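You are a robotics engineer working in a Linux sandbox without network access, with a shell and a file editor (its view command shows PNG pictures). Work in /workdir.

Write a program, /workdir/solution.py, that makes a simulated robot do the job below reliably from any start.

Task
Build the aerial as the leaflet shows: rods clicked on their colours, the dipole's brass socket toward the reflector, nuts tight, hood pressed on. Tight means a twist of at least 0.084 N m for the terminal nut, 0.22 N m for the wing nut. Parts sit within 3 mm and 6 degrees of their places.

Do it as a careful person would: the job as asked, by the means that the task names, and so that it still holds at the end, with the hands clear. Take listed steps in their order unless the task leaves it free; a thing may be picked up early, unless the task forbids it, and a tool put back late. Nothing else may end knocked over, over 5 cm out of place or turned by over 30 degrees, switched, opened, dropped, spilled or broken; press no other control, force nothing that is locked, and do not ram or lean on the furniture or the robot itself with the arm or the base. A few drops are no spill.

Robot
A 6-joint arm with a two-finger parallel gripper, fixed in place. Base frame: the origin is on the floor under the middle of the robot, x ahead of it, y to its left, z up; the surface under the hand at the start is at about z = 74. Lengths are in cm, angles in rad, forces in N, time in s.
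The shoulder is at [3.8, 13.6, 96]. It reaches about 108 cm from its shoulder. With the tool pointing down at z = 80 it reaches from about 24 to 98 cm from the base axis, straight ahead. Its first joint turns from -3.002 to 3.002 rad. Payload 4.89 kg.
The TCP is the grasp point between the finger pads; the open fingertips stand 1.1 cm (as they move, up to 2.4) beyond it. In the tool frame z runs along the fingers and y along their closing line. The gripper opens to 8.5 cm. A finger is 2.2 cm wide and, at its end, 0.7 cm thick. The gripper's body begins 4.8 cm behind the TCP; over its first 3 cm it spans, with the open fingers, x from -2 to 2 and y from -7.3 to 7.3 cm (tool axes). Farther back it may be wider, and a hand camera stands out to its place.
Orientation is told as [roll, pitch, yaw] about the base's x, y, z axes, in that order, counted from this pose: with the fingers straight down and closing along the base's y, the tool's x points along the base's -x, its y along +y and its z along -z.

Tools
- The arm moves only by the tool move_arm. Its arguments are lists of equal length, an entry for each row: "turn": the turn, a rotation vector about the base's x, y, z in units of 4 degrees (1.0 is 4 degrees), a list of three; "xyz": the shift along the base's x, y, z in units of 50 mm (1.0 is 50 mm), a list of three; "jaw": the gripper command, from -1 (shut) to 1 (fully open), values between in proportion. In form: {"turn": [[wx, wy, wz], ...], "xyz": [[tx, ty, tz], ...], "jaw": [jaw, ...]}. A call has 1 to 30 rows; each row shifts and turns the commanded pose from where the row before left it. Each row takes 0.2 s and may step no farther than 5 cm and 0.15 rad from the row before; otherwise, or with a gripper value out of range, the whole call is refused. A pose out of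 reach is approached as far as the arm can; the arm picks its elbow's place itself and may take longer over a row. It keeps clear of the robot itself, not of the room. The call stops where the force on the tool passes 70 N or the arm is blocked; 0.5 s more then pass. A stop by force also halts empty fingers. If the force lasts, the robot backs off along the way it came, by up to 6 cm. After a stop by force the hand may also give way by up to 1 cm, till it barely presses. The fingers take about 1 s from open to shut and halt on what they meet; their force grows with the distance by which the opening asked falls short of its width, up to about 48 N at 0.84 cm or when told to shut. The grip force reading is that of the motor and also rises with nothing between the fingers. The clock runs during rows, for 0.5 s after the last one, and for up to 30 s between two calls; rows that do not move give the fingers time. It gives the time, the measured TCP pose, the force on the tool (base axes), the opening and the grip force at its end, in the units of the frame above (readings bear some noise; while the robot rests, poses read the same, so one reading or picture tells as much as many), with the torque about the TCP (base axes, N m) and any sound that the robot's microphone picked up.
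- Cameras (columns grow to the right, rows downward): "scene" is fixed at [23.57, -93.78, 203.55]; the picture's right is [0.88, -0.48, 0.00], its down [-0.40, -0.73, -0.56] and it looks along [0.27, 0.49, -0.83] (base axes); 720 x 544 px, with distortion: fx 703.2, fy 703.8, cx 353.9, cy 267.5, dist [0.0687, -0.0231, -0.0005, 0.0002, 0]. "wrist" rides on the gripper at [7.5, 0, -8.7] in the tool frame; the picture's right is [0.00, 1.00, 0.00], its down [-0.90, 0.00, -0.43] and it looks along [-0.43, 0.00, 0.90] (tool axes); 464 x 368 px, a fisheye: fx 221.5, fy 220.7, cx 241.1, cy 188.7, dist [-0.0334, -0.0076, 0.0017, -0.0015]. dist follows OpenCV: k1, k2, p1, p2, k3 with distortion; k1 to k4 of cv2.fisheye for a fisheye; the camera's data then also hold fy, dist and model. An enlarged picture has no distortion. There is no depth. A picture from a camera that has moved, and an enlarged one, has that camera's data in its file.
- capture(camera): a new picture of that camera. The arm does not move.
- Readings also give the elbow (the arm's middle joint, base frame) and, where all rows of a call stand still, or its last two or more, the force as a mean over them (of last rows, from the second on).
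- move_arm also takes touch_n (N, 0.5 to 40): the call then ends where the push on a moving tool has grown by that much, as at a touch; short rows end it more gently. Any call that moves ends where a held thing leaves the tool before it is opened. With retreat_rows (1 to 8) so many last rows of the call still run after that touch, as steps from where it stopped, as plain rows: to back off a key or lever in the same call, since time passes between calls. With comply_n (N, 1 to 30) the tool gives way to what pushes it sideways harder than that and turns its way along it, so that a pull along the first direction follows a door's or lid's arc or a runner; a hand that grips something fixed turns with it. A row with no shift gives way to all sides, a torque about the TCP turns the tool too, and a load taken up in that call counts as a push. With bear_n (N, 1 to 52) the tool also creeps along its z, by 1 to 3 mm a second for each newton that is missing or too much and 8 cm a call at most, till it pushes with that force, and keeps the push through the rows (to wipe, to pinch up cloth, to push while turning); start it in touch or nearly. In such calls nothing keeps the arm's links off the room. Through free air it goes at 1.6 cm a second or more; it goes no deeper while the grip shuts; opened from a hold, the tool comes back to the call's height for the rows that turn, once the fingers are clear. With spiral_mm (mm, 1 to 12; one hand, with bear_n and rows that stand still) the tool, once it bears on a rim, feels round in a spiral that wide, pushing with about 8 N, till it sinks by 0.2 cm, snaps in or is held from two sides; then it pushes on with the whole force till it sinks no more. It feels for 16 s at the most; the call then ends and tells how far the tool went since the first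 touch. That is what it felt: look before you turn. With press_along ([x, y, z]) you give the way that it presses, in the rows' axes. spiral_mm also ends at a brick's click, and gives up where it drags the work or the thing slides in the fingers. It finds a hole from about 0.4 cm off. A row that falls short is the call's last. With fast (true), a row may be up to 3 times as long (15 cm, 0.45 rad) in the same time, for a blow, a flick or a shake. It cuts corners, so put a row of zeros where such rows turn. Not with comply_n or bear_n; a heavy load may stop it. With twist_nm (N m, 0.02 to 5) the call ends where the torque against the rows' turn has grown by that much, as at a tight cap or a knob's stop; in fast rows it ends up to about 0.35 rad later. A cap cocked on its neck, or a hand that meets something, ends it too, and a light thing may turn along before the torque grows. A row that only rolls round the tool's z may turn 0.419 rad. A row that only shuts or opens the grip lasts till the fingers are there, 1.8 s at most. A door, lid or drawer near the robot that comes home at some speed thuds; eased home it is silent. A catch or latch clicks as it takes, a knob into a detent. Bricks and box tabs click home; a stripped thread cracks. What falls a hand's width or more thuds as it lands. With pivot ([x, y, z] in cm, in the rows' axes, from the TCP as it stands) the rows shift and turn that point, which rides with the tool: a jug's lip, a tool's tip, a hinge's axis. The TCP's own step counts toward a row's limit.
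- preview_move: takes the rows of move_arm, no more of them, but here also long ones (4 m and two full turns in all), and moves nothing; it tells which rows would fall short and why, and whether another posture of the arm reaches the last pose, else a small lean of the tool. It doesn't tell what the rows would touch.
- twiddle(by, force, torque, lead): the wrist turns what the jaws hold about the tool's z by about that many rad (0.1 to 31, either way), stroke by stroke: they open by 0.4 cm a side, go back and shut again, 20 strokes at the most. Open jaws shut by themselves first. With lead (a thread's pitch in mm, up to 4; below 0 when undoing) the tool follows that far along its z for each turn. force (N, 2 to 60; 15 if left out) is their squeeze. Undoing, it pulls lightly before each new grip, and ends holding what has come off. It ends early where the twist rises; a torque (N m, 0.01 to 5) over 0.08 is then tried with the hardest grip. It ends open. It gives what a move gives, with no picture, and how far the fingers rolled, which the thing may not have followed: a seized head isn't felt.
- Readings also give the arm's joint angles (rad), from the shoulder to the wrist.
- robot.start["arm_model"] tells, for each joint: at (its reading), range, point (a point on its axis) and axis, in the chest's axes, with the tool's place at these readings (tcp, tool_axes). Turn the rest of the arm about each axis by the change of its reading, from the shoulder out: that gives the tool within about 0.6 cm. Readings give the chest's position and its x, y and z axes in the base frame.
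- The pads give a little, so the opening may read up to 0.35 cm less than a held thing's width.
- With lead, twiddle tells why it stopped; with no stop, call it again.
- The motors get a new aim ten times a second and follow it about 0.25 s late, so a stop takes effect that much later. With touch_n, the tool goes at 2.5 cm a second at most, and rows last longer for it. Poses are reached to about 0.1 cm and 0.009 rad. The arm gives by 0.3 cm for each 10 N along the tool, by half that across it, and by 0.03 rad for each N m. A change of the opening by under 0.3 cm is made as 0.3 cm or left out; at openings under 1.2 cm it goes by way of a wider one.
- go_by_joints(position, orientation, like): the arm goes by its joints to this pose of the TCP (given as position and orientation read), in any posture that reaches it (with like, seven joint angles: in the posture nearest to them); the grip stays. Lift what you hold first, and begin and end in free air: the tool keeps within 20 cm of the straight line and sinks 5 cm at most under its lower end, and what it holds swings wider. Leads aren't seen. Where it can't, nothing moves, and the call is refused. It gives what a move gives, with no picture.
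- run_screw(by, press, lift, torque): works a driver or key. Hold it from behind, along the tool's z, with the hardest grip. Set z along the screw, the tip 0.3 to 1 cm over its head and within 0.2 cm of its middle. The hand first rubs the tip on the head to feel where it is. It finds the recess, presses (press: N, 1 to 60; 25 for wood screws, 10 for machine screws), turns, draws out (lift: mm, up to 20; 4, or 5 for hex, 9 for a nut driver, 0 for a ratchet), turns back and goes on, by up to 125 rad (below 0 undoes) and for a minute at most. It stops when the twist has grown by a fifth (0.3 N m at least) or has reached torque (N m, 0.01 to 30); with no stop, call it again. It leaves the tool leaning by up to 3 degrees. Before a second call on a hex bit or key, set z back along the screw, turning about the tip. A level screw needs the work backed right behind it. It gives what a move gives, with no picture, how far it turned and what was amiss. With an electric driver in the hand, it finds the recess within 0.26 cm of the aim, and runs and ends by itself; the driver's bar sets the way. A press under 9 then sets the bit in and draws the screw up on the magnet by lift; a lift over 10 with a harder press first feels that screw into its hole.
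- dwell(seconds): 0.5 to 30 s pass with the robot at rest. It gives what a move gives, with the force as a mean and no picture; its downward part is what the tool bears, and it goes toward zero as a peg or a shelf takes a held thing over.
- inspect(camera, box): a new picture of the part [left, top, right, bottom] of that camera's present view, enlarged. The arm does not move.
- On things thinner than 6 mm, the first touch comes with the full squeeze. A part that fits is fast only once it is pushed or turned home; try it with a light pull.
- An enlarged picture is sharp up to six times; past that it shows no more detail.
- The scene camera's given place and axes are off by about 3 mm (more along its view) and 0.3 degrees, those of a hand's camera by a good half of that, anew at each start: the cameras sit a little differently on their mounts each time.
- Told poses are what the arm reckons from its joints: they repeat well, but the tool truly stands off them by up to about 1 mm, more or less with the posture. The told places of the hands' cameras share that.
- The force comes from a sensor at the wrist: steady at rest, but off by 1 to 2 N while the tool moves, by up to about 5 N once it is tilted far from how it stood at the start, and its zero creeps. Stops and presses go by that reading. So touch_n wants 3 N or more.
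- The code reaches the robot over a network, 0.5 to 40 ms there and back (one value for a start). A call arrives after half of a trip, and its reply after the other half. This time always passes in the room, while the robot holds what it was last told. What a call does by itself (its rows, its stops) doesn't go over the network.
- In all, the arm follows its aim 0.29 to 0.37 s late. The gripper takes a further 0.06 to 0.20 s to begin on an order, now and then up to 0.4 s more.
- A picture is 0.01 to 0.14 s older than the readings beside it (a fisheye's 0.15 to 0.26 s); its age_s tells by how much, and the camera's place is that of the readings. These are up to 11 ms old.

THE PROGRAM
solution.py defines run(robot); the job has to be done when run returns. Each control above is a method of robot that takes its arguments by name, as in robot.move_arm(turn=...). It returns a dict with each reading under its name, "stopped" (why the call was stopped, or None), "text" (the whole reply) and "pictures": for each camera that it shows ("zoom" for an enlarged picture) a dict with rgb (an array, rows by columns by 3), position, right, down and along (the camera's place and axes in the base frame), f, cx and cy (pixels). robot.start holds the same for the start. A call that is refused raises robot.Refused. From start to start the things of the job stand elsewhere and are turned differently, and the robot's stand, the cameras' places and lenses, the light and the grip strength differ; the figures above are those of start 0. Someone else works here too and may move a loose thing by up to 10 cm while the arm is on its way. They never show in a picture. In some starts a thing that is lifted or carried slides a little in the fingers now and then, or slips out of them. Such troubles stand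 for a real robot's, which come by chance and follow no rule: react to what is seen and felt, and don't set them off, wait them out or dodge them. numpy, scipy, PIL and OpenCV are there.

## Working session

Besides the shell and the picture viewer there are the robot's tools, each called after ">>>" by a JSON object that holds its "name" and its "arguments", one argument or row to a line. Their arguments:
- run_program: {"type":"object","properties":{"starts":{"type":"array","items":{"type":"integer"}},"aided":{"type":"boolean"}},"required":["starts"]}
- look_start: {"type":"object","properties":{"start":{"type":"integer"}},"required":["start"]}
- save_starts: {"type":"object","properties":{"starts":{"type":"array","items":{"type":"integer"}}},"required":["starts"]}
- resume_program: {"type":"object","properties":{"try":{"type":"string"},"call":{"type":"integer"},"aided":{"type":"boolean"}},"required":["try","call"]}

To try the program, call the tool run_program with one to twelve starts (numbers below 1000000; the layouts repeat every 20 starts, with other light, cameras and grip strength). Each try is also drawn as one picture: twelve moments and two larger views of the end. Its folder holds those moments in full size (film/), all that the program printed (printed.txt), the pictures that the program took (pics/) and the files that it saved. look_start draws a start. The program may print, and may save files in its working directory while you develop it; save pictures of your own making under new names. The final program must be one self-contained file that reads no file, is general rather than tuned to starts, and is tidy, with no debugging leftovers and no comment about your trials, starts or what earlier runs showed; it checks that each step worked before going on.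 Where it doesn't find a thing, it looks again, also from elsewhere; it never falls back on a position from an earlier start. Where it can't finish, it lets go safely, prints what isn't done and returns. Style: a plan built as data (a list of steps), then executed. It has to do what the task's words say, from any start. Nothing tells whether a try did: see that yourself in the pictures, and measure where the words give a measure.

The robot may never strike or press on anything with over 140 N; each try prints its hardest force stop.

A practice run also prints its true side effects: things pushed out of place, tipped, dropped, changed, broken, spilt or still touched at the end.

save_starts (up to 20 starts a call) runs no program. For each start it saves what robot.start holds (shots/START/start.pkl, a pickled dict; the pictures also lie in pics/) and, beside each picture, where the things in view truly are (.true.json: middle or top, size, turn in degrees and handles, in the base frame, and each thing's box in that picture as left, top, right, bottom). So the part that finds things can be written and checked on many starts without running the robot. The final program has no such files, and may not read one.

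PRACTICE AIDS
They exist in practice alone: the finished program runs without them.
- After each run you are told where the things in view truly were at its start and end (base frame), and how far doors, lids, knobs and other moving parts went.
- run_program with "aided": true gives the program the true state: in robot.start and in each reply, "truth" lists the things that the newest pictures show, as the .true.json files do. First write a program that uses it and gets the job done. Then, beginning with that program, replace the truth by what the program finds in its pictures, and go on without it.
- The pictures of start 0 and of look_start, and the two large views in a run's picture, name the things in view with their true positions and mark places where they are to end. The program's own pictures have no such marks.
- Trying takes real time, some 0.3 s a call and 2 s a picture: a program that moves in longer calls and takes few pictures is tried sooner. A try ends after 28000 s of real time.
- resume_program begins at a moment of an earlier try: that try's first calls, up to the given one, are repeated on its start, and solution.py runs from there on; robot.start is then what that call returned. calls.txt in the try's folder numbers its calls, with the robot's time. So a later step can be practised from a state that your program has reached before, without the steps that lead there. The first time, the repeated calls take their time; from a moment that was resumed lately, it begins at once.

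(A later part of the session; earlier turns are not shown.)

```bash
cd /workdir && cat src/70_handling.py src/80_building.py src/90_plan.py
```

```text
# ---------------------------------------------------------------- picking up and putting down

SQUEEZE = {"hood": 0.4}
FAIR_COST = 2.5


class Hands:
    """Picks things up, carries them and puts them down."""

    def __init__(self, arm, eyes, planner):
        self.arm, self.eyes, self.planner = arm, eyes, planner

    def pick(self, thing, move):
        """Grips a thing and gets it clear. Unless that works, the planner will prefer other grips from then on."""
        arm, (start, grip) = self.arm, move.way_in
        self.planner.misses.append(grip)
        arm.set_jaws(spare(move.width), 1)
        arm.travel(start)
        if not self.eyes.still_there(thing):
            raise Setback("the %s has moved" % thing.name)
        arm.move(shifted(grip, unit((start - grip)[:3, 3])), grip, step=0.5, touch_n=5, rest=1)
        if gap(arm.tool, grip)[0] > 0.3:
            arm.move(start)
            raise Setback("the fingers met something on their way to the %s" % thing.name)
        arm.gripped = arm.set_jaws(move.width - SQUEEZE.get(thing.kind, 0.9), 3)
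        if not -0.38 < arm.gripped - move.width < 0.25:
            arm.set_jaws(spare(move.width))
            arm.move(start)
            raise Setback("the fingers did not close on the %s as they should" % thing.name)
        arm.load = Load(thing, shifted(move.hold, at(inv(arm.tool), grip[:3, 3]) * [1, 0, 1]))
        arm.move(*move.way_out, step=1.5)
        arm.check_load()
        self.planner.misses.pop()

    def tool_for(self, T, height=0.0):
        """The tool's pose that has the load this high above a pose."""
        return shifted(T @ inv(self.arm.load.hold), height * Z)

    def load_height(self):
        return lowest(self.arm.load.thing.shape, self.arm.aim @ self.arm.load.hold)

    def hover(self, T, height):
        """Carries the load to this high above a pose, and makes up for how it has slid."""
        self.arm.travel(self.tool_for(T, height + 1.0))
        self.arm.load = self.arm.load._replace(hold=self.eyes.in_hand(*self.arm.load))
        self.arm.move(self.tool_for(T, height))
        self.arm.check_load()

    def let_go(self, T=None):
        """Opens the fingers, leaving the load where it is or where it will settle, and draws back."""
        arm = self.arm
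        thing, hold = arm.load
        thing.pose, arm.load = arm.tool @ hold if T is None else T, None
        arm.set_jaws(spare(arm.gripped + 0.1), 3)
        way = self.planner.way_in(arm.aim, arm.gripped + 0.1)
        arm.move(shifted(arm.aim, -3.5 * arm.aim[:3, 2]) if way is None else way[0], step=1.2)

    def put_down(self, T):
        self.hover(T, 0.8)
        self.arm.move(self.tool_for(T, -0.12), step=0.12, touch_n=3)
        self.arm.check_load()
        self.let_go(T)

    def free(self):
        """Puts down whatever the hand still holds: on a bare spot, or for want of one on what is under it."""
        arm = self.arm
        if arm.load:
            arm.move(shifted(arm.aim, np.clip(13 - self.load_height(), 0, 3.5) * Z), step=1.0)
            arm.check_load()
            spot = self.planner.spot_for(arm.load, arm.aim, arm.opening)
            if spot is not None:
                arm.travel(self.tool_for(spot, 2.0))
            arm.move(shifted(arm.aim, -(self.load_height() + 1.0) * Z), step=0.15, touch_n=3)
            self.let_go()

    def drag(self, thing):
        """Draws a thing out of a spot where the fingers can't get round it."""
        arm, way = self.arm, self.planner.to_open(thing)
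        if way is None:
            raise Setback("there is no way to grip the %s" % thing.name)
        step = (way[1] - way[0])[:3, 3]
        arm.set_jaws(0)
        arm.travel(shifted(way[0], 1.5 * Z))
        arm.move(shifted(way[0], -0.4 * Z), step=0.15, touch_n=4, loaded=True)
        arm.move(arm.aim, rest=3, bear_n=7)
        arm.move(shifted(arm.aim, step), step=0.3, bear_n=7)
        arm.move(shifted(arm.aim, 3 * Z), step=1.2)
        thing.pose = shifted(thing.pose, step)

    def put_aside(self, thing, limit=FAIR_COST, depth=0):
        """Moves a thing to a bare spot; if it is hemmed in, a loose part that is in its way instead, or else drags it out."""
        move = self.planner.to_bench(thing, limit)
        if move is not None:
            self.pick(thing, move)
            return self.put_down(move.target)
        hindrance = self.planner.in_the_way(thing) if depth < 2 else None
        if hindrance is None:
            return self.drag(thing)
        self.eyes.locate(hindrance)
        return self.put_aside(hindrance, limit, depth + 1)

    def fetch(self, thing, seat):
        """Takes a thing in a grip that suits its seat, first standing it up if need be; returns the seat turned to suit.

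        The reflector's legs are too short for a leaning hand to stand it up on the bench, so it goes to its seat from its side.
        """
        for attempt in range(6):
            self.eyes.locate(thing)
            lenient = attempt > 1 or (thing.kind == "reflector" and thing.pose[2, 2] < 0.5)
            move = self.planner.to_seat(thing, seat, lenient)
            if move is not None:
                self.pick(thing, move)
                return move.target
            self.put_aside(thing, FAIR_COST + 0.5 * attempt)
        raise Setback("the %s won't stand up" % thing.name)
# ---------------------------------------------------------------- building

THINGS = [*FLAT, "dipole", *(colour + " rod" for colour in ROD_LENGTHS), "reflector", "hood", "balun",
          "first nut", "second nut", "wing nut"]

# How high above its seat each part first meets the aerial, and below what height it is caught there.
HEIGHTS = {"reflector": (1.8, 0.4), "wing nut": (1.0, 0.85), "dipole": (1.2, 0.6), "balun": (1.05, 0.4), "nut": (0.9, 0.82),
           "hood": (2.3, 0.42), **{colour + " rod": (1.2, 0.6) for colour in ROD_LENGTHS}}

# The parts that nothing guides along the boom while they are let down.
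STRADDLING = ["dipole", *(colour + " rod" for colour in ROD_LENGTHS)]

# How the fingers drive a nut: the height of their tips above its seat at the first stroke and at the last, their opening while
# they drive and while they go back, the play before the nut follows, the fewest strokes and the twist to reach (N m).
# They work the wing nut as a fork round its hub.
Drive = namedtuple("Drive", "first_tips tips shut loose play strokes twist")
DRIVES = {"wing nut": Drive(0.5, 0.37, 1.7, 4.7, 0.49, 1, 0.33), "nut": Drive(1.7, 1.36, 0.4, 2.3, 1.2, 8, 0.11)}
STROKE_END, ROLL_END = 1.9, 2.75
HARDEST_PRESS = 56


class Builder:
    """The steps of the job. Each checks its result, and raises Setback if it has to be tried anew."""

    def __init__(self, robot):
        kinds = {"first nut": "nut", "second nut": "nut"}
        self.things = {name: Thing(name, kinds.get(name)) for name in THINGS}
        self.room = Room(Linkage(robot.start), self.things)
        self.arm = Arm(robot, self.room)
        self.eyes, self.planner = Eyes(robot, self.arm, self.room), Planner(self.room)
        self.hands = Hands(self.arm, self.eyes, self.planner)

    def find(self, jig):
        """Surveys the bench and measures the jig."""
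        views = self.eyes.begin()
        if jig.pose is None or self.things["leaflet"].pose is None:
            raise Setback("the jig or the leaflet is not to be seen")
        self.eyes.calibrate(views)
        jig.built = True
        for name in SEATS:
            if self.things[name].pose is None or self.things[name].shape.radius < 2.5:
                self.eyes.locate(self.things[name])

    def covered_by(self, element):
        """The loose parts on the aerial's site that an element would make hard to get at."""
        place = carry(self.room.seat_of(element), element.shape.outline)
        outlines = {t: carry(t.pose, t.shape.outline) for t in self.room.others(element) if t.name in SEATS and not t.built}
        return [t for t, outline in outlines.items()
                if self.room.off_site(outline).min() < 0.5 and cdist(outline[:, :2], place[:, :2]).min() < 8]

    def make_room(self, element):
        """Takes away the parts that an element would cover."""
        for _ in SEATS:
            for part in self.covered_by(element)[:1]:
                self.eyes.locate(part)
                self.hands.put_aside(part)

    def offset(self, seat):
        """Where the load stands, seen from a seat."""
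        return (inv(seat) @ self.arm.tool @ self.arm.load.hold)[:3, 3]

    def bring(self, part):
        """Fetches a part and lets it down on its seat till it is caught there; returns the seat turned to suit."""
        arm, (entry, caught) = self.arm, HEIGHTS[part.kind]
        seat = self.hands.fetch(part, self.room.seat_of(part))
        self.hands.hover(seat, entry + 0.4)
        ways, aim = np.array([part.kind not in STRADDLING, 1, 0]), seat
        for _ in range(4):
            arm.move(self.hands.tool_for(aim, -0.05), step=0.2, touch_n=5, loaded=True)
            arm.check_load()
            if self.offset(seat)[2] < caught:
                return seat
            arm.move(arm.aim, rest=9, bear_n=8, spiral_mm=4, press_along=[0, 0, -1])
            arm.check_load()
            if self.offset(seat)[2] < -0.5:
                break
            aim = seat @ pose(self.offset(seat) * ways)
            arm.move(self.hands.tool_for(aim, self.offset(seat)[2] + 0.25), loaded=True)
        raise Setback("the %s does not go onto its seat" % part.name)

    def lay_on(self, part):
        """Leaves a part lying in its seat."""
        self.hands.let_go(self.bring(part))
        if not self.eyes.still_there(part):
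            raise Setback("the %s does not stay in its seat" % part.name)
        part.built = True

    def click_on(self, part):
        """Lays a part in its seat and presses on its middle with the shut fingers, harder and harder till it snaps."""
        arm = self.arm
        if not part.built:
            arm.heard = ""
            self.lay_on(part)
        upright = rot(swing_onto(arm.aim[:3, 2], -Z)) @ arm.aim[:3, :3]
        above = pose(part.pose[:3, 3] + (part.shape.high[2] + fingertip(0) + 1.0) * Z, upright)
        arm.set_jaws(0)
        arm.travel(above)
        arm.move(shifted(above, -2.4 * Z), step=0.2, touch_n=3, loaded=True)
        for _ in range(14):
            if "snap" not in arm.heard and arm.force[2] < HARDEST_PRESS:
                arm.move(shifted(arm.aim, -0.2 * Z), rest=1, loaded=True)
        arm.move(shifted(above, 1.5 * Z), step=1.5)
        if arm.heard.rfind("snap") <= arm.heard.rfind("pop"):
            part.built = False
            raise Setback("the %s does not click" % part.name)

    def regain(self, nut):
        """Feels whether a nut sits on its stud already, as it may after a setback, and if so grips it there."""
        arm, drive, place = self.arm, DRIVES[nut.kind], self.room.seat_of(nut)[:3, 3]
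        tools = twins("nut", pose(place + (drive.tips + fingertip(drive.shut)) * Z, TOOL_DOWN))
        tool = tools[self.planner.reach_cost(tools).argmin()]
        nut.pose, nut.built = None, False
        arm.set_jaws(drive.loose, 3)
        arm.travel(shifted(tool, 3.5 * Z))
        if arm.move(tool, step=0.5, touch_n=5) and arm.set_jaws(0.4, 5) > 0.9:
            axes = tool[:3, :3] @ TOOL_DOWN @ rot((arm.opening > 2.5) * np.pi / 2 * Z)
            arm.load, arm.gripped = Load(nut, inv(arm.tool) @ pose(place + HEIGHTS[nut.kind][1] * Z, axes)), arm.opening
        else:
            arm.set_jaws(drive.loose)
            arm.move(shifted(tool, 3.5 * Z))

    def start_thread(self, nut):
        """Turns a nut on its stud under a light push till the thread holds it against a light pull."""
        arm = self.arm
        for _ in range(3):
            arm.roll_by(min(STROKE_END - 2.2 - arm.roll(), 0), 0.2, loaded=True)
            arm.check_load()
            arm.roll_by(2.2, 0.15, bear_n=4)
            arm.check_load()
            bearing = arm.tool
            arm.move(shifted(bearing, 0.5 * Z), step=0.17, rest=1, loaded=True)
            arm.check_load()
            held = arm.tool[2, 3] - bearing[2, 3] < 0.18
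            arm.move(shifted(bearing, 0.1 * Z), step=0.2, loaded=True)
            if held:
                nut.pose, nut.built, arm.load = pose(self.room.seat_of(nut)[:3, 3], (bearing @ arm.load.hold)[:3, :3]), True, None
                return
        raise Setback("the thread does not take the %s" % nut.name)

    def stroke(self, nut, centre, binds):
        """Takes a nut afresh and turns it, in small steps once it binds; returns the twists of these steps, sorted."""
        arm, drive, twists = self.arm, DRIVES[nut.kind], [0.0] * 3
        arm.move(pose(centre, arm.aim[:3, :3]))
        square = arm.roll() - np.arctan2(*(inv(nut.pose) @ arm.aim)[:2, 1])
        arm.roll_by((square + ROLL_END) % np.pi - ROLL_END - arm.roll(), rest=2)
        zero = arm.torque[2]
        arm.set_jaws(drive.shut)
        binds = (binds or not arm.roll_by(STROKE_END - arm.roll(), twist_nm=0.7 * drive.twist, loaded=True)
                 or arm.torque[2] - zero > 0.6 * drive.twist)
        while binds and arm.roll() < ROLL_END and twists[-3] < drive.twist:
            arm.move(pose(centre, arm.aim[:3, :3] @ rot(0.1 * Z)), rest=1, loaded=True)
            bisect.insort(twists, arm.torque[2] - zero)
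        nut.pose = pose(nut.pose[:3, 3], rot(drive.play * Z) @ arm.aim[:3, :3] @ TOOL_DOWN)
        arm.set_jaws(drive.loose)
        return twists

    def tighten(self, nut):
        """Drives a nut down its thread till three readings of one stroke show it tight."""
        arm, drive, twists = self.arm, DRIVES[nut.kind], [0.0]
        axis = np.r_[arm.tool[:2, 3], nut.pose[2, 3] + fingertip(drive.shut)]
        arm.set_jaws(drive.loose)
        arm.move(arm.aim, rest=1)
        for count in range(1, 21):
            tips = np.interp(count, (1, 8), (drive.first_tips, drive.tips))
            twists = self.stroke(nut, axis + tips * Z, twists[-1] > 0.6 * drive.twist)
            if count >= drive.strokes and twists[-3] >= drive.twist:
                break
        arm.move(shifted(arm.aim, 3.5 * Z), step=1.2)
        if twists[-3] < drive.twist:
            raise Setback("the %s does not come tight" % nut.name)

    def screw_on(self, nut):
        if nut.built or nut.pose is None:
            self.regain(nut)
        if not self.arm.load:
            self.bring(nut)
        self.start_thread(nut)
        self.tighten(nut)

    def withdraw(self, jig):
        self.arm.spread()
        self.arm.travel(self.room.raised(self.arm.aim, 22, FULL_OPENING, None))
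# ---------------------------------------------------------------- the plan

PLAN_OF_WORK = [
    (Builder.find, "jig"),
    (Builder.make_room, "reflector"),
    (Builder.lay_on, "reflector"),
    (Builder.screw_on, "wing nut"),
    (Builder.make_room, "dipole"),
    (Builder.click_on, "dipole"),
    (Builder.lay_on, "balun"),
    (Builder.screw_on, "first nut"),
    (Builder.screw_on, "second nut"),
    (Builder.click_on, "hood"),
    *((action, colour + " rod") for colour in ROD_LENGTHS for action in (Builder.make_room, Builder.click_on)),
    (Builder.withdraw, "jig"),
]
ATTEMPTS = 8


def attempt(robot, builder, action, name):
    """Carries out a step, trying anew after a setback; tells whether it was done."""
    for _ in range(ATTEMPTS):
        try:
            builder.hands.free()
            action(builder, builder.things[name])
            return True
        except (Setback, robot.Refused) as trouble:
            print("%s, %s: %s" % (action.__name__, name, trouble))
    return False


def run(robot):
    builder = Builder(robot)
    for index, (action, name) in enumerate(PLAN_OF_WORK):
        if not attempt(robot, builder, action, name):
            print("Not done:", "; ".join("%s, %s" % (a.__name__, n) for a, n in PLAN_OF_WORK[index:-1]))
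            attempt(robot, builder, *PLAN_OF_WORK[-1])
            return
    print("The aerial is built.")
```

```bash
cd /workdir && cat src/55_fitting.py
```

```text
# ---------------------------------------------------------------- finding a thing's pose

FLAT = ("jig", "leaflet", "board", "long batten", "short batten")
STEADY = ("dipole", "hood", "balun", "reflector")

# A wing nut on its side may roll on its hub by this much, till a wing meets the bench.
WING_ROLL = 0.29


def rests_of(kind):
    """The axes with which a kind of thing can lie on the bench; upright comes first."""
    rolled = rot(np.array(both(WING_ROLL))[:, None] * Z) @ X
    sides = np.pi * np.array({"hood": [X / 2, Y / 2], "wing nut": [X / 2, X / 1.5, *rolled / 2]}.get(kind, [Y / 2]))
    return rot([0 * X] if kind in FLAT else [0 * X, *sides, *-sides, np.pi * Y])


def laid(shape, middles, axes, lifts=0.0):
    """Poses with these axes whose middles lie over these places, and whose lowest points are at the lifts."""
    places = middles - axes @ shape.middle
    places[..., 2] = BENCH_Z + np.asarray(lifts) - (axes[..., 2, :] @ shape.hull.T).min(-1)
    return pose(places, axes)


def lowest(shape, poses):
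    return (poses[..., 2, :3] @ shape.hull.T).min(-1) + poses[..., 2, 3] - BENCH_Z


class Search:
    """Breeds poses of a thing till they explain the colours in some views."""

    def __init__(self, thing, views, known, dice):
        self.kind, self.shape, self.dice = thing.kind, thing.shape, dice
        self.evidence = [Evidence(view, self.shape, known) for view in views]
        self.area = self.shape.shown.sum(1).max()

    def weigh(self, poses, samples=None):
        count = len(self.shape.skin)
        some = slice(None) if samples is None or samples >= count else self.dice.permutation(count)[:samples]
        scale = count / min(samples or count, count)
        return sum(e.weigh(poses, some) for e in self.evidence) * scale / self.area

    def score(self, poses, samples=None):
        """The evidence for each pose, less what is unlikely in it: lying high or askew, or turned as this thing seldom is."""
        support, seen = self.weigh(poses, samples)
        askew = np.sqrt(np.maximum(1 - np.abs(poses[:, 2, :3]).max(-1) ** 2, 0))
        overturned = (self.kind in STEADY) * (poses[:, 2, 2] < 0.5)
        averted = (self.kind == "leaflet") * (np.sum(poses[:, :2, 1] * poses[:, :2, 3], -1) < 0)
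        rolled = (self.kind == "reflector") * np.abs(poses[:, 2, 0] * poses[:, 2, 2])
        doubt = 0.03 * lowest(self.shape, poses) + 0.12 * (np.minimum(askew, 0.3) + overturned) + 0.3 * rolled + averted
        surplus = support - seen * doubt - 0.2
        return np.where(surplus > 0, surplus, surplus / (seen + 0.2))

    def quality(self, T):
        """The share of what is seen of the thing that speaks for this pose, and how much is seen."""
        support, seen = self.weigh(T[None])[:, 0]
        return support / max(seen, 0.25), seen

    def seeds(self, allowed, count):
        """Poses that put some point of the thing where its colour shows; most lie flat on the bench."""
        shape, dice, loose = self.shape, self.dice, self.kind not in FLAT
        eyes, places, areas = np.split(np.concatenate([e.spots() for e in self.evidence]), [3, 6], axis=1)
        areas = areas[:, 0] * allowed(places)
        if not areas.any():
            return np.zeros((0, 4, 4))
        crowd = np.unique(np.round(places[:, :2] / 3), axis=0, return_inverse=True)[1].ravel()
        odds = areas / np.sqrt(np.bincount(crowd, areas)[crowd] + 1e-9)
        chosen = dice.choice(len(places), count, p=odds / odds.sum())
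        pitches = loose * dice.normal(0, 0.4, (count, 1)) * (dice.random((count, 1)) < 0.25)
        axes = rot(dice.uniform(-np.pi, np.pi, (count, 1)) * Z) @ rot(pitches * X) @ dice.choice(rests_of(self.kind), count)
        poses = laid(shape, np.zeros((count, 3)), axes, loose * dice.choice([0, 0, 0, 0, 3, 6], count))
        main = shape.skin[self.evidence[0].colour_of == 0, :3]
        anchors = at(poses, shape.middle) + 0.7 * (axes @ (dice.choice(main, count) - shape.middle)[..., None])[..., 0] + 0.3 * Z
        eyes, rays = eyes[chosen], (places - eyes)[chosen]
        return shifted(poses, eyes + rays * (anchors - eyes)[:, 2:] / rays[:, 2:] - anchors)

    def offspring(self, poses, stride):
        n, shape, dice = len(poses), self.shape, self.dice
        sizes = stride * np.exp(dice.uniform(-2.2, 0, (n, 1)))
        halves = (shape.high - shape.low) / 2
        axes, lifts = poses[:, :3, :3], lowest(shape, poses)
        steps = axes @ (sizes * dice.normal(size=(n, 3)) * np.sqrt(halves / halves.mean()))[..., None]
        middles = at(poses, shape.middle) + steps[..., 0]
        axes = rot(sizes * dice.normal(size=(n, 1)) / shape.radius * Z) @ axes
        leap = dice.random(n)
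        if self.kind in FLAT:
            return laid(shape, middles, rot(np.pi * (leap < 0.1)[:, None] * Z) @ axes)
        levers = np.sqrt(np.square(halves).sum() - np.square(halves))
        axes = axes @ rot(1.5 * sizes * dice.normal(size=(n, 3)) / levers * (dice.random((n, 3)) < 0.3))
        flips = np.eye(3)[dice.choice(3, n, p=halves / halves.sum())] * dice.integers(1, 4, (n, 1)) * np.pi / 2
        axes = axes @ rot(flips * (leap < 0.12)[:, None])
        nearest = np.eye(3)[np.abs(axes[:, 2]).argmax(-1)] * np.sign(axes[:, 2])
        axes = rot(swing_onto((axes @ nearest[..., None])[..., 0], Z) * (leap > 0.85)[:, None]) @ axes
        tops = np.where(lifts > 2.5, 11, 3)
        lifts = lifts + 1.5 * sizes[:, 0] * dice.normal(size=n) * (dice.random(n) < 0.35)
        return laid(shape, middles, axes, np.clip(lifts, 0, tops) * (dice.random(n) > 0.1))

    def distinct(self, poses, scores, count, apart):
        """The best poses that differ from each other."""
        order = np.argsort(-scores)[:400]
        marks = carry(poses[order], self.shape.middle + np.diag(np.maximum(self.shape.high - self.shape.low, 3) / 2))
        keep, free = [], np.ones(len(order), bool)
        while free.any() and len(keep) < count:
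            keep.append(free.argmax())
            free &= np.linalg.norm(marks - marks[keep[-1]], axis=-1).max(-1) > apart
        return poses[order[keep]]

    def run(self, allowed, guesses=(), count=8000):
        """The best pose, or None where nothing of the thing's colour shows."""
        poses = np.concatenate([self.seeds(allowed, count), np.reshape(guesses, (-1, 4, 4))])
        if not len(poses):
            return None
        poses = np.concatenate([self.distinct(poses, self.score(poses, 120), 40, 1.2), np.reshape(guesses, (-1, 4, 4))])
        size = 0.5 + 0.1 * self.shape.radius
        for keep, stride, samples in [(20, 1.5, 150)] * 3 + [(10, 1.0, 250)] * 4 + [(4, 0.6, 500)] * 4 + [(1, 0.3, 900)] * 3:
            brood = np.repeat(poses, 120000 // samples // len(poses), 0)
            poses = np.concatenate([poses, self.offspring(brood, stride * size)])
            poses = self.distinct(poses, self.score(poses, samples) - 9 * ~allowed(at(poses, self.shape.middle)), keep, 1.2)
        return poses[0]


def contour(shape, T, view, depth):
    """The edges of a shape that a view shows: places, unit normals in the picture, and weights."""
    eye = at(inv(T), view.eye)
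    core, tangent, first, second, rounding = np.split(shape.edges, [3, 6, 9, 12], axis=1)
    sight = unit(eye - core)
    facing = np.c_[np.sum(first * sight, -1), np.sum(second * sight, -1)]
    bulge, across = unit(first + second), unit(np.cross(tangent, sight))
    across *= np.where(np.sum(across * bulge, -1) < 0, -1, 1)[:, None]
    crease = (facing > 0.08).all(-1)
    places = core + rounding * np.where(crease[:, None], bulge, across)
    lit = (np.c_[first @ T[2, :3], second @ T[2, :3]] > 0.4) & (facing > 0)
    mirror = np.array([s.colour == "metal" and not s.round for s in shape.solids])[shape.edge_solid]
    weights = np.where(mirror, np.where(lit.any(-1), 1.0, 0.15), np.where(crease, 0.25, 1.0))
    weights = np.where(shape.edge_solid < 0, 1.0, weights) * (facing.max(-1) >= 0)
    weights *= np.linalg.norm(np.cross(tangent, sight), axis=-1) * ~shape.hides(places, eye, shape.edge_solid)
    places = carry(T, places)
    pixels, distance = view.project(places)
    cells, inside = view.cells(pixels)
    weights *= inside & (distance < depth[cells] + 0.4)
    along = unit(view.project(places + 0.01 * tangent @ T[:3, :3].T)[0] - pixels)
    keep = weights > 0.05
    return places[keep], (along[:, ::-1] * [1, -1])[keep], weights[keep]


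def common_shift(strength, normals, weights, reach):
    """The shift of all edge samples together that puts most of them on edges, as an offset along each normal."""
    shifts = np.array(list(itertools.product(np.linspace(-reach, reach, 21), repeat=2)))
    shifts = shifts[np.linalg.norm(shifts, axis=1) <= reach]
    widened = maximum_filter1d(strength, 2 * int(reach / 16) + 1, axis=1)
    cells = np.round(normals @ shifts.T).astype(int) + strength.shape[1] // 2
    votes = weights @ np.take_along_axis(widened, cells, 1) * (1 - 0.3 * np.square(shifts / reach).sum(-1))
    return normals @ shifts[votes.argmax()]


def edge_offsets(view, pixels, normals, weights, reach):
    """How far along each normal the matching edge lies, in pixels, and how far that may be trusted (0 to 1)."""
    steps = np.arange(-np.ceil(reach) - 4, np.ceil(reach) + 5)
    lines = pixels[:, None] + steps[:, None] * normals[:, None]
    profile = sum(cv2.remap(view.smooth, (lines + side * (normals[:, ::-1] * [1, -1])[:, None]).astype(np.float32), None,
                            cv2.INTER_LINEAR, borderMode=cv2.BORDER_REPLICATE) for side in (-2, 0, 2)) / 3
    slope = np.linalg.norm(profile[:, 2:] - profile[:, :-2], axis=-1)
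    left, middle, right = slope[:, :-2], slope[:, 1:-1], slope[:, 2:]
    clarity = middle ** 2 / (middle ** 2 + 0.04 ** 2)
    strength = clarity * middle ** 0.3
    apart = (steps[2:-2] - common_shift(strength, normals, weights, reach)[:, None]) / max(0.6 * reach, 2.0)
    peaks = (middle >= left) & (middle >= right)
    best = (np.arange(len(pixels)), np.argmax(strength * peaks * np.exp(-np.square(apart)), -1))
    between = (right - left)[best] / np.maximum(2 * (2 * middle - left - right)[best], 1e-6)
    return steps[2:-2][best[1]] + np.clip(between, -0.5, 0.5), (clarity * peaks / (1 + np.square(2 * apart)))[best]


def nudged(T, step, centre):
    return shifted(turned(T, step[3:], centre), step[:3])


def edge_equations(shape, T, view, depth, reach):
    """Weighted rows that tie a small shift and turn of the pose, about its middle, to the edges seen (in cm)."""
    places, normals, weights = contour(shape, T, view, depth)
    if len(places) < 4:
        return np.zeros((0, 3)), np.zeros((0, 3)), np.zeros(0), np.zeros(0), np.zeros(2)
    pixels, distance = view.project(places)
    scale = view.f / np.median(distance)
    offsets, clarity = edge_offsets(view, pixels, normals, weights, max(reach * scale, 1.0))
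    planes = np.c_[normals, -np.sum(normals * (pixels - view.centre), -1) / view.f] @ view.camera[:3, :3].T
    planes *= (view.f / distance / scale)[:, None]
    trust = weights * clarity
    return places, planes, offsets / scale, trust * min(scale / 30, 1.5) ** 2, np.array([trust.sum(), weights.sum()])


def fit_edges(shape, T, views, known, freedom, reach=0.35, axes=np.eye(3)):
    """Refines a pose by the edges in some views; freedom gives how far it may shift (cm) and turn (rad) on each of the axes.

    Returns the pose and the share of its edges that were found.
    """
    depths = [cv2.erode(view.expect(known)[0], np.ones((3, 3))).ravel() for view in views]
    springs = np.kron(np.eye(2), axes) * 0.03 / freedom
    stiffness, moved = springs @ springs.T, np.zeros(6)
    for span in np.geomspace(reach, 0.05, 8):
        centre = at(T, shape.middle)
        *columns, tallies = zip(*(edge_equations(shape, T, view, depth, span) for view, depth in zip(views, depths)))
        places, planes, offsets, trust = map(np.concatenate, columns)
        rows = np.c_[planes, np.cross(places - centre, planes)]
        step = np.linalg.solve(rows.T * trust @ rows + stiffness, rows.T * trust @ offsets - stiffness @ moved)
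        T, moved = nudged(T, step, centre), moved + step
    found, shown = sum(tallies) + np.array([0, 1e-6])
    return T, found / shown


def fit_mount(jig, views, known, gains):
    """The correction of the camera's mount with which views of the jig from several sides agree; refines the jig's pose."""
    stiffness = np.diag((0.25 / np.array([2, 2, 0.015, 0.0005, 0.0005, 0.1, 0.2, 0.2, 0.2, 0.004, 0.004, 0.004])) ** 2)
    correction, moved = pose(), np.zeros(12)
    jig.pose = laid(jig.shape, jig.middle(), rot(swing_onto(jig.pose[:3, 2], Z)) @ jig.pose[:3, :3])
    depths = [cv2.erode(view.expect(known)[0], np.ones((3, 3))).ravel() for view in views]
    for span in np.geomspace(1.2, 0.05, 10):
        centre, normal, right = jig.middle(), stiffness.copy(), -stiffness @ moved
        for view, depth in zip(views, depths):
            places, planes, offsets, trust, _ = edge_equations(jig.shape, jig.pose, view, depth, span)
            axes = view.tool[:3, :3]
            rows = np.c_[planes, np.cross(places - centre, planes), -planes @ axes, -np.cross(places - view.eye, planes) @ axes]
            normal, right = normal + rows.T * trust @ rows, right + rows.T * trust @ offsets
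        step = np.linalg.solve(normal, right)
        jig.pose, moved = nudged(jig.pose, step[:6], centre), moved + step
        correction = nudged(correction, step[6:], at(correction, views[0].told[:3, 3]))
        for view in views:
            view.adjust(correction, gains)
    return correction


def reds_at(view, places):
    """The red channel of a view at a grid of places."""
    return cv2.remap(view.rgb, view.project(places)[0].astype(np.float32), None, cv2.INTER_LINEAR)[..., 0]


def knurl_lead(T, views):
    """How much rougher the side of a terminal nut looks on its upper half than on its lower."""
    roughness = np.full(2, 1e-3)
    for view in views:
        eye = at(inv(T), view.eye)
        angles = np.arctan2(eye[1], eye[0]) + np.linspace(-0.9, 0.9, 37)
        for half, heights in enumerate((np.linspace(0.15, 0.6, 6), np.linspace(1.0, 1.55, 6))):
            places = np.array([np.c_[0.64 * np.cos(angles), 0.64 * np.sin(angles), np.full(37, z)] for z in heights])
            shades = np.log(reds_at(view, carry(T, places)).mean(0) + 20)
            roughness[half] += np.sort(np.abs(np.diff(shades[::2], 2)))[:-3].mean()
    return np.log(roughness[1] / roughness[0])


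def hollow_lead(T, views):
    """How much more the underside of a hood than its top looks like a bright rim round a dark hollow."""
    square, lead = ring(1, 9, 48) / np.abs(ring(1, 9, 48)).max(-1, keepdims=True), 0.0
    borders = np.array([square * (SHAPES["hood"].high - inset) for inset in (0.06, 0.15, 0.5, 0.7)])
    for view in views:
        for side, height in ((-1, 0), (1, SHAPES["hood"].high[2])):
            shades = np.log(reds_at(view, carry(T, borders + height * Z)) + 10.0)
            facing = side * unit(at(inv(T), view.eye) - height * Z)[2]
            lead -= side * max(facing, 0) * (np.median(shades[:2].max(0) - shades[2:].mean(0)) - 0.25)
    return lead
```

```bash
cd /workdir && cat src/50_pictures.py dev/harness.py dev/full.py dev/drop.py dev/t42.py
```

```text
# ---------------------------------------------------------------- pictures

# Each material: how much its colour scatters, then its colours from deep shade to full light.
PALETTE = {
    "bench": (0.1, (18, 34, 27), (40, 67, 57), (54, 87, 75), (69, 104, 91), (108, 146, 130)),
    "red": (0.3, (20, 3, 2), (58, 7, 6), (140, 29, 23), (163, 42, 38), (183, 80, 75)),
    "orange": (0.35, (31, 9, 2), (73, 30, 5), (164, 84, 22), (191, 99, 33), (198, 125, 67)),
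    "yellow": (0.4, (26, 20, 1), (70, 60, 3), (160, 146, 16), (190, 173, 34), (203, 189, 80)),
    "green": (0.25, (2, 15, 3), (6, 48, 11), (25, 103, 37), (44, 126, 56), (76, 148, 85)),
    "blue": (0.28, (1, 3, 10), (4, 16, 46), (23, 58, 124), (40, 77, 150), (72, 104, 166)),
    "navy": (0.16, (2, 6, 12), (9, 20, 33), (23, 41, 61), (36, 56, 81), (56, 75, 98)),
    "black": (0.1, (2, 3, 3), (5, 7, 6), (16, 18, 18), (44, 48, 46), (105, 113, 107)),
    "brass": (0.42, (9, 8, 0), (31, 32, 3), (95, 71, 7), (200, 173, 47), (255, 225, 69)),
    "wood": (0.16, (26, 21, 9), (69, 56, 31), (125, 105, 66), (155, 133, 87), (190, 160, 107)),
    "grey": (0.16, (17, 23, 21), (35, 42, 40), (101, 110, 109), (132, 141, 140), (178, 186, 184)),
    "metal": (0.26, (15, 24, 23), (60, 73, 71), (122, 134, 129), (214, 225, 218), (238, 251, 246)),
    "paper": (0.16, (16, 25, 28), (66, 70, 62), (146, 155, 141), (175, 181, 164), (203, 208, 192)),
    "circuit": (0.22, (6, 29, 12), (18, 68, 34), (30, 92, 49), (52, 114, 70), (67, 135, 86)),
    "core": (0.5, (2, 3, 1), (6, 7, 4), (42, 22, 15), (123, 63, 32), (195, 113, 58)),
}
MATERIALS = list(PALETTE)
VIVID = ["brass", "circuit", *ROD_LENGTHS]  # these can be told from the floor and the walls, too
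SHADE_RANKS = (0.0, 0.12, 0.5, 0.88, 1.0)
BENCH_GREEN = np.array([55, 88, 76])
LEVELS = 56


def colour_bins(rgb):
    """The cell of each colour in a cube that is finer toward black."""
    cells = np.minimum(np.sqrt(np.maximum(rgb, 0) / 290) * LEVELS, LEVELS - 1).astype(np.int32)
    return (cells[..., 0] * LEVELS + cells[..., 1]) * LEVELS + cells[..., 2]


def colour_density(scatter, *shades, n=100000):
    """How likely a material is to show each cell of the colour cube."""
    dice = np.random.default_rng(0)
    light = dice.random(n)
    roots = np.array([np.interp(light, SHADE_RANKS, channel) for channel in np.sqrt(shades).T]).T
    blur = scatter * np.exp(0.4 * dice.normal(size=(n, 1))) * (dice.normal(size=(n, 3)) + 1.5 * dice.normal(size=(n, 1)))
    counts = np.bincount(colour_bins(np.maximum(roots + blur, 0) ** 2), minlength=LEVELS ** 3)
    return gaussian_filter(counts.reshape((LEVELS,) * 3) / n, 0.5).ravel()


@functools.cache
def densities():
    return np.array([colour_density(*PALETTE[name]) for name in MATERIALS], np.float32)


@functools.cache
def stray_density():
    """How likely a colour is for something that has not been accounted for."""
    return 0.25 * densities().mean(0) + 0.05 / LEVELS ** 3


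@functools.cache
def hand_shape(opening):
    """The part of the hand that the wrist camera sees, in the tool's frame."""
    tip, y = fingertip(opening), opening / 2
    spans = [(1.2, y - 0.06, y + 0.85, tip - 3.9, tip + 0.1), (0.9, y + 0.6, y + 1.45, tip - 3.9, tip - 0.5),
             (1.6, y - 0.2, y + 3.3, tip - 6, tip - 3.7), (2.1, 0, 7.5, -10, -4.0)]
    return Shape([box("black", both(x), (s * y0, s * y1), (z0, z1)) for x, y0, y1, z0, z1 in spans for s in both(1)], spacing=9)


def camera_of(picture):
    return pose(picture["position"], np.c_[picture["right"], picture["down"], picture["along"]])


class View:
    """An enlarged picture of the wrist camera. Colours are weighed at half its size, edges are sought in full."""

    def __init__(self, picture, tool, opening):
        self.picture, self.tool, self.opening = picture, tool, opening
        self.rgb, self.f, self.centre = picture["rgb"], picture["f"], np.array([picture["cx"], picture["cy"]])
        self.told = inv(tool) @ camera_of(picture)
        self.small = cv2.resize(self.rgb, None, fx=0.5, fy=0.5, interpolation=cv2.INTER_AREA)
        self.adjust(pose(), np.ones(3))

    def adjust(self, correction, gains):
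        """Applies the correction of the camera's mount and the white balance."""
        self.camera = self.tool @ correction @ self.told
        glare = self.small.min(-1, keepdims=True) > 230
        self.eye, self.bins = self.camera[:3, 3], colour_bins(np.where(glare, PALETTE["metal"][-1], self.small * gains))
        self.smooth = cv2.GaussianBlur(np.sqrt(self.rgb * gains / 255 + 0.02).astype(np.float32), (0, 0), 0.9)
        self.layers = {}

    def project(self, points):
        """Pixels and depths of points."""
        local = carry(inv(self.camera), points)
        return local[..., :2] / np.maximum(local[..., 2:], 1.0) * self.f + self.centre, local[..., 2]

    def cells(self, pixels):
        """Flat places of pixels in the half-size picture, and whether they are in it."""
        rows, columns = self.bins.shape
        u, v = np.floor((pixels[..., 0] + 0.5) / 2).astype(int), np.floor((pixels[..., 1] + 0.5) / 2).astype(int)
        inside = (u >= 0) & (u < columns) & (v >= 0) & (v < rows)
        return np.where(inside, v * columns + u, 0), inside

    def grid(self):
        v, u = 2.0 * np.indices(self.bins.shape) + 0.5
        return np.stack([(u - self.centre[0]) / self.f, (v - self.centre[1]) / self.f, np.ones_like(u)], -1)

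    def floor(self, height=0.0):
        """Where each half-size pixel meets a level at this height above the bench."""
        rays = self.grid @ self.camera[:3, :3].T
        return self.eye + rays * (BENCH_Z + height - self.eye[2]) / np.minimum(rays[..., 2:], -0.05)

    def layer(self, shape, T):
        """Windows of the half-size picture with the depth at which each solid of a shape is seen, and its material."""
        key = id(shape), T.tobytes()
        if key not in self.layers:
            local, windows = inv(T) @ self.camera, []
            for i, corners in enumerate(shape.corners):
                pixels, depth = self.project(carry(T, corners))
                low, high = np.clip([pixels.min(0) / 2, pixels.max(0) / 2 + 2], 0, self.bins.shape[::-1]).astype(int)
                if (high > low).all() and depth.max() > 1:
                    window = np.s_[low[1]:high[1], low[0]:high[0]]
                    rays = self.grid[window]
                    enter, leave = shape.spans(local[:3, 3], rays.reshape(-1, 3) @ local[:3, :3].T, slice(i, i + 1))
                    seen = np.where((leave > enter) & (enter > 0), enter, np.inf).reshape(rays.shape[:2])
                    windows.append((window, seen, MATERIALS.index(shape.solids[i].colour)))
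            self.layers[key] = windows
        return self.layers[key]

    def expect(self, things):
        """Depth and material that the hand and the known things lead one to expect at each half-size pixel."""
        depth, material = np.full(self.bins.shape, np.inf, np.float32), np.zeros(self.bins.shape, int)
        for shape, T in [(hand_shape(round(self.opening, 1)), self.tool)] + [(t.shape, t.pose) for t in things]:
            for window, seen, index in self.layer(shape, T):
                material[window][seen < depth[window]] = index
                depth[window] = np.minimum(depth[window], seen)
        return depth, material


class Evidence:
    """How much each pixel of a view speaks for each material of a shape (-1 to 1), given the known things."""

    def __init__(self, view, shape, known):
        self.view, self.shape = view, shape
        depth, material = view.expect(known)
        self.depth = cv2.erode(depth, np.ones((3, 3))).ravel()
        kernel = np.ones((5, 5))
        near = [cv2.erode(material.astype(np.uint8), kernel), cv2.dilate(material.astype(np.uint8), kernel), material]
        expected = np.max([densities()[m, view.bins] for m in near], 0) + stray_density()[view.bins]
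        self.colours = sorted({s.colour for s in shape.solids}, key=[s.colour for s in shape.solids].index)
        likely = np.array([densities()[MATERIALS.index(c), view.bins] for c in self.colours])
        telling = np.isfinite(depth) | np.isin(self.colours, VIVID)[:, None, None]
        self.maps = ((likely - expected) / (likely + expected) * telling).reshape(len(self.colours), -1)
        self.colour_of = np.array([self.colours.index(s.colour) for s in shape.solids])[shape.skin_solid]
        self.shiny = np.array([s.colour == "metal" for s in shape.solids])[shape.skin_solid]

    def weigh(self, poses, some=slice(None)):
        """For each pose, the area that speaks for it less that against it, and the whole area seen."""
        shape, view = self.shape, self.view
        result = np.zeros((2, len(poses)))
        pixels, depth = view.project(at(poses, shape.middle))
        reach = 1.4 * shape.radius * view.f / np.maximum(depth, 1)[:, None]
        near = ((pixels > -reach) & (pixels < len(view.rgb) + reach)).all(-1)
        if near.any():
            poses = poses[near]
            areas = shape.shown[:, some][np.argmax((at(inv(poses), view.eye) - shape.middle) @ DIRECTIONS.T, -1)]
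            local = carry((inv(view.camera) @ poses).astype(np.float32), shape.skin[some, :3].astype(np.float32))
            cells, inside = view.cells(local[..., :2] / np.maximum(local[..., 2:], 1) * view.f + view.centre.astype(np.float32))
            areas = areas * (inside & (local[..., 2] < self.depth[cells] + 0.3))
            if self.shiny.any():
                upward = poses[:, 2, :3] @ shape.skin[some, 3:6].T
                areas = areas * np.where(self.shiny[some], np.clip(2.5 * upward - 0.2, 0, 1), 1)
            result[:, near] = (areas * self.maps[self.colour_of[some], cells]).sum(-1), areas.sum(-1)
        return result

    def spots(self):
        """Rows of the camera's place, a place on the bench that shows the main material, and the area that it stands for."""
        strong = cv2.blur(self.maps[0].reshape(self.view.bins.shape), (3, 3)) > 0.3
        places, eye = self.view.floor(1.5)[strong], self.view.eye
        return np.c_[eye + 0 * places, places, np.square(places - eye).sum(-1) * (2 / self.view.f) ** 2]


# ======================= development harness (not part of the solution)
import pickle,base64,zlib,time,traceback
def f2(x,n=2): return '['+' '.join('%.*f'%(n,v) for v in np.ravel(x))+']'
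def lean(T): return np.degrees(np.arccos(np.clip(-T[2,2],-1,1)))
def tilt_of(T): return np.degrees(np.arccos(np.clip(T[2,2],-1,1)))
LOG=open('log.txt','w')
def log(*a): print('%4d'%ROBOT.n,*a,file=LOG,flush=True)
def say(*a): log(*a); print('%4d'%ROBOT.n,*a)
class Spy:
    def __init__(s,robot,n=0): s.r=robot; s.n=n; s.start=robot.start; s.Refused=robot.Refused; s.truth=[]; s.ops=s.op=[]
    def __getattr__(s,name):
        f=getattr(s.r,name)
        def call(**k):
            r=f(**k); s.n+=1; s.ops=(s.ops+[r.get('opening')])[-4:]; s.op=s.ops; s.truth=r.get('truth') or s.truth
            o={a:b for a,b in k.items() if a not in('turn','xyz','jaw','camera','box')}
            t=r.get('text',''); extra=[l for l in t.split('\n') if any(w in l.lower() for w in('heard','sound','click','thud','crack','stopp','rolled','sank','sink','spiral','first touch','reach'))]
            if name!='inspect' and (o and o!={'touch_n':5} and 'twist_nm' not in o and name!='dwell' or r.get('stopped') or extra) and 'position' in r:
                log('   ',name,o,len(k.get('jaw',[])),'p',f2(r['position']),'F',f2(r['wrist_force'],1),'M',f2(r['moment']),'op',r['opening'],(r.get('stopped') or '').split(';')[0].replace('the force on the tool changed by as much as was asked','touch'),' | '.join(e for e in extra if not e.startswith('stopped'))[:400])
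            return r
        return call
def trace(cls,name,show):
    f=getattr(cls,name)
    def g(s,*a,**k):
        pre=show(s,*a) if show else None
        r=f(s,*a,**k)
        if pre: pre(r)
        return r
    setattr(cls,name,g)
def rel(A,B,axes=np.eye(3),c=(0,0,0)): return f2((at(A,c)-at(B,c))@axes)+f2(np.degrees(rotvec(A[:3,:3]@B[:3,:3].T))@axes,1)
NAMES={'reflector bar':'reflector','balun board':'balun','wing nut':'wing nut','folded dipole':'dipole','terminal nut':'nut','weather hood':'hood'}
def vs(t,T):
    c=[x for x in ROBOT.truth if 'size' in x and (NAMES.get(x['name'])==t.kind or x['name']=='director rod' and t.kind.endswith('rod') and abs(x['size'][1]-ROD_LENGTHS[t.kind[:-4]])<.1)]
    if not c or T is None: return ''
    m=at(T,t.shape.middle); x=min(c,key=lambda x:np.linalg.norm(m-x['centre'])); return 'ERR %s tilt %d/%d'%(f2(m-x['centre']),round(tilt_of(T)),x['tilt'])
trace(Eyes,'study',lambda s,t,*a:lambda r:log('study',t.name,r,*(() if t.pose is None else (f2(t.middle(),1),'tilt %d lift %.2f'%(tilt_of(t.pose),lowest(t.shape,t.pose)),vs(t,t.pose)))))
trace(Eyes,'identify',lambda s,*a:lambda r:log('identify missing',[n for n,t in s.room.things.items() if t.pose is None]))
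FITS=[]
_fit=fit_edges
def fit_edges(*a):
    r=_fit(*a); FITS[:]=FITS[-2:]+[r]; Eyes.last=(*FITS[0],*max(FITS[-2:],key=lambda f:f[1])); return r
trace(Eyes,'in_hand',lambda s,t,H:lambda r:log('  in_hand',t.name,'near',rel(s.last[0],s.arm.tool@H,s.arm.tool[:3,:3],t.shape.middle),'%.2f'%s.last[1],'far',rel(s.last[2],s.arm.tool@H,s.arm.tool[:3,:3],t.shape.middle),'%.2f'%s.last[3],vs(t,s.arm.tool@r)))
trace(Hands,'pick',lambda s,t,m:(log('pick',t.name,'w%.2f lean %d/%d'%(m.width,lean(m.way_in[1]),lean(m.target@inv(m.hold))),'hold',f2(at(m.hold,t.shape.middle)),'out',f2((m.way_out[-1]-m.way_in[1])[:3,3],1),'to',f2(m.target[:3,3],1),'tilt %d'%tilt_of(m.target)),lambda r:log('  gripped',s.arm.gripped))[1])
trace(Builder,'stroke',lambda s,n,c,b:lambda r:log('  stroke',n.name,f2(s.arm.tool[:3,3]-c),f2(s.arm.force,1),len(r)-3,f2(r[-6:])))
trace(Builder,'bring',lambda s,p:lambda r:log('  brought',p.name,f2(s.offset(r))))
trace(Eyes,'still_there',lambda s,p:lambda r:r or log('  still_there',p.name,r))
EVENTS,SHOTS=[],[]
trace(Eyes,'view',lambda s,*a:lambda r:SHOTS.append((ROBOT.n,r.tool,r.opening)))
def record(name):
    def show(s,*a):
        e=dict(what=name,name=a[0].name if a and isinstance(a[0],Thing) else None,arg=a[1:],poses={n:t.pose for n,t in s.room.things.items()},built=[n for n,t in s.room.things.items() if t.built]); k=len(SHOTS)
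        def post(r):
            e.update(shots=SHOTS[k:],result=r,after={n:t.pose for n,t in s.room.things.items()},truth=ROBOT.truth,C=s.correction,gains=s.gains,bench=s.room.bench.pose,tool=s.arm.tool); EVENTS.append(e)
            with open('events.pkl','ab') as f: pickle.dump(e,f)
        return post
    trace(Eyes,name,show)
for _n in ('study','in_hand','still_there','survey'): record(_n)
_init=Setback.__init__
Setback.__init__=lambda s,*a:(say('SETBACK',*a,'op',ROBOT.op),_init(s,*a))[1]
def save(B,name):
    keep=B.arm.robot; B.arm.robot=B.eyes.robot=None
    th={n:dict(t.__dict__,shape=None) for n,t in B.things.items()}; a=dict(B.arm.__dict__,room=None,load=B.arm.load and (B.arm.load.thing.name,B.arm.load.hold),reply={k:v for k,v in B.arm.reply.items() if k!='pictures'})
    e=dict(B.eyes.__dict__,arm=None,room=None); e['lens']=dict(e['lens'],rgb=np.zeros(e['lens']['rgb'].shape,np.uint8))
    open('state_%s.txt'%name.replace(' ','_'),'wb').write(base64.b64encode(zlib.compress(pickle.dumps(dict(th=th,a=a,e=e,link=B.room.linkage.__dict__,bench=B.room.bench.pose,n=ROBOT.n,own={k:v for k,v in B.__dict__.items() if k not in('things','room','arm','eyes','planner','hands')})))))
    B.arm.robot=B.eyes.robot=keep
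def restore(robot,blob):
    d=pickle.loads(zlib.decompress(base64.b64decode(blob))); B=Builder.__new__(Builder); robot.n=d['n']; B.__dict__.update(d['own'])
    B.things={n:Thing(n,t['kind']) for n,t in d['th'].items()}
    for n,t in d['th'].items(): B.things[n].__dict__.update({k:v for k,v in t.items() if k!='shape'})
    L=Linkage.__new__(Linkage); L.__dict__.update(d['link']); B.room=Room(L,B.things); B.room.bench.pose=d['bench']
    B.arm=Arm.__new__(Arm); B.arm.heard=''; B.arm.__dict__.update(d['a'],robot=robot,room=B.room); l=B.arm.load; B.arm.load=l and Load(B.things[l[0]],l[1])
    B.eyes=Eyes.__new__(Eyes); B.eyes.__dict__.update(d['e'],robot=robot,arm=B.arm,room=B.room)
    B.planner=Planner(B.room); B.hands=Hands(B.arm,B.eyes,B.planner); return B
def run(robot):
    global ROBOT
    ROBOT=Spy(robot); B=restore(ROBOT,STATE) if STATE else Builder(ROBOT)
    script(B)
def retry(B,f,*a):
    for k in range(4):
        try: B.hands.free(); return f(*a)
        except Setback: pass
    raise RuntimeError('gave up')
def height(B,seat): return (B.arm.tool@B.arm.load.hold-seat)[:3,3]
def snap(B,p,r=3): B.eyes.view(p,r)
def script(B):
    global ATTEMPTS; ATTEMPTS=5; t0=time.process_time()
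    for i,(action,name) in enumerate(PLAN_OF_WORK):
        if i<getattr(B,'step',0): continue
        ok=attempt(ROBOT,B,action,name); B.step=i+1; save(B,'%02d'%i); log('=== done',ok,action.__name__,name,'t',B.arm.reply.get('t'),'cpu %d'%(time.process_time()-t0))
        if not ok: say('FAILED',action.__name__,name); return
    say('BUILT')
DICE=np.random.default_rng(); DROPPED=[]
_rows=Arm.rows
def rows(s,poses):
    r=_rows(s,poses); n=len(poses)
    if s.load and getattr(s,'travelling',False) and n>9 and s.load.thing.name not in DROPPED and DICE.random()<(.3 if 'rod' in s.load.thing.name else .7):
        i=DICE.integers(0,n-7); DROPPED.append(s.load.thing.name); say('DROPPING',s.load.thing.name,'near',f2(poses[i+2][:3,3],0),'lean %d'%lean(poses[i+2]))
        for j in range(i,i+4): r['jaw'][j]=min(s.jaw+.6,1)
        s.late=True
    return r
Arm.rows=rows
_travel=Arm.travel
def travel(s,g):
    s.travelling=True
    try: return _travel(s,g)
    finally: s.travelling=False
Arm.travel=travel
def script(B):
    t0=time.process_time()
    for i,(action,name) in enumerate(PLAN_OF_WORK):
        if i<getattr(B,'step',0): continue
        ok=attempt(ROBOT,B,action,name); B.step=i+1; save(B,'%02d'%i); log('=== done',ok,action.__name__,name,'t',B.arm.reply.get('t'),'cpu %d'%(time.process_time()-t0))
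        if not ok: say('FAILED',action.__name__,name); return
    say('BUILT')
# offline replay of recorded studies: t42.py [kinds=a,b] runs...
exec(open('/workdir/dev/lib.py').read())
np.set_printoptions(precision=2,suppress=True,floatmode='fixed',sign=' ')
kinds=os.environ.get('K','').split(',') if os.environ.get('K') else None
class A: 
    aim=np.eye(4)
    def spread(s): pass
    def travel(s,T): pass
for run in sys.argv[1:]:
    EV=[e for e in events(run) if e['what']=='study' and len(e['files'])==6 and None not in e['files']]; n=bad=0
    for e in EV:
        E,TH,V=stage(e,'poses'); t=TH[e['name']]
        if kinds and t.kind not in kinds: continue
        tr=true_of(e,t,t.pose)
        if not tr or np.linalg.norm(t.middle()-tr['centre'])>1.5: continue
        it=iter(V); E.arm=A(); E.viewpoints=lambda *a:np.array([np.eye(4)]*3); E.view=lambda *a:next(it)
        r=E.study(t); n+=1; old=e['after'][t.name]
        f=lambda T:'lost' if T is None else '%s %3d'%(at(T,t.shape.middle)-tr['centre'],tilt_of(T)-tr['tilt'])
        if kinds or t.pose is None or np.linalg.norm(t.middle()-tr['centre'])>.3 or abs(tilt_of(t.pose)-tr['tilt'])>5: bad+=1; print(run[-2:],e['n'],'%-10s'%t.name,r,'new',f(t.pose),'old',f(old),tr['tilt'],flush=True)
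    print(run[-2:],'n',n,'shown',bad,flush=True)
```

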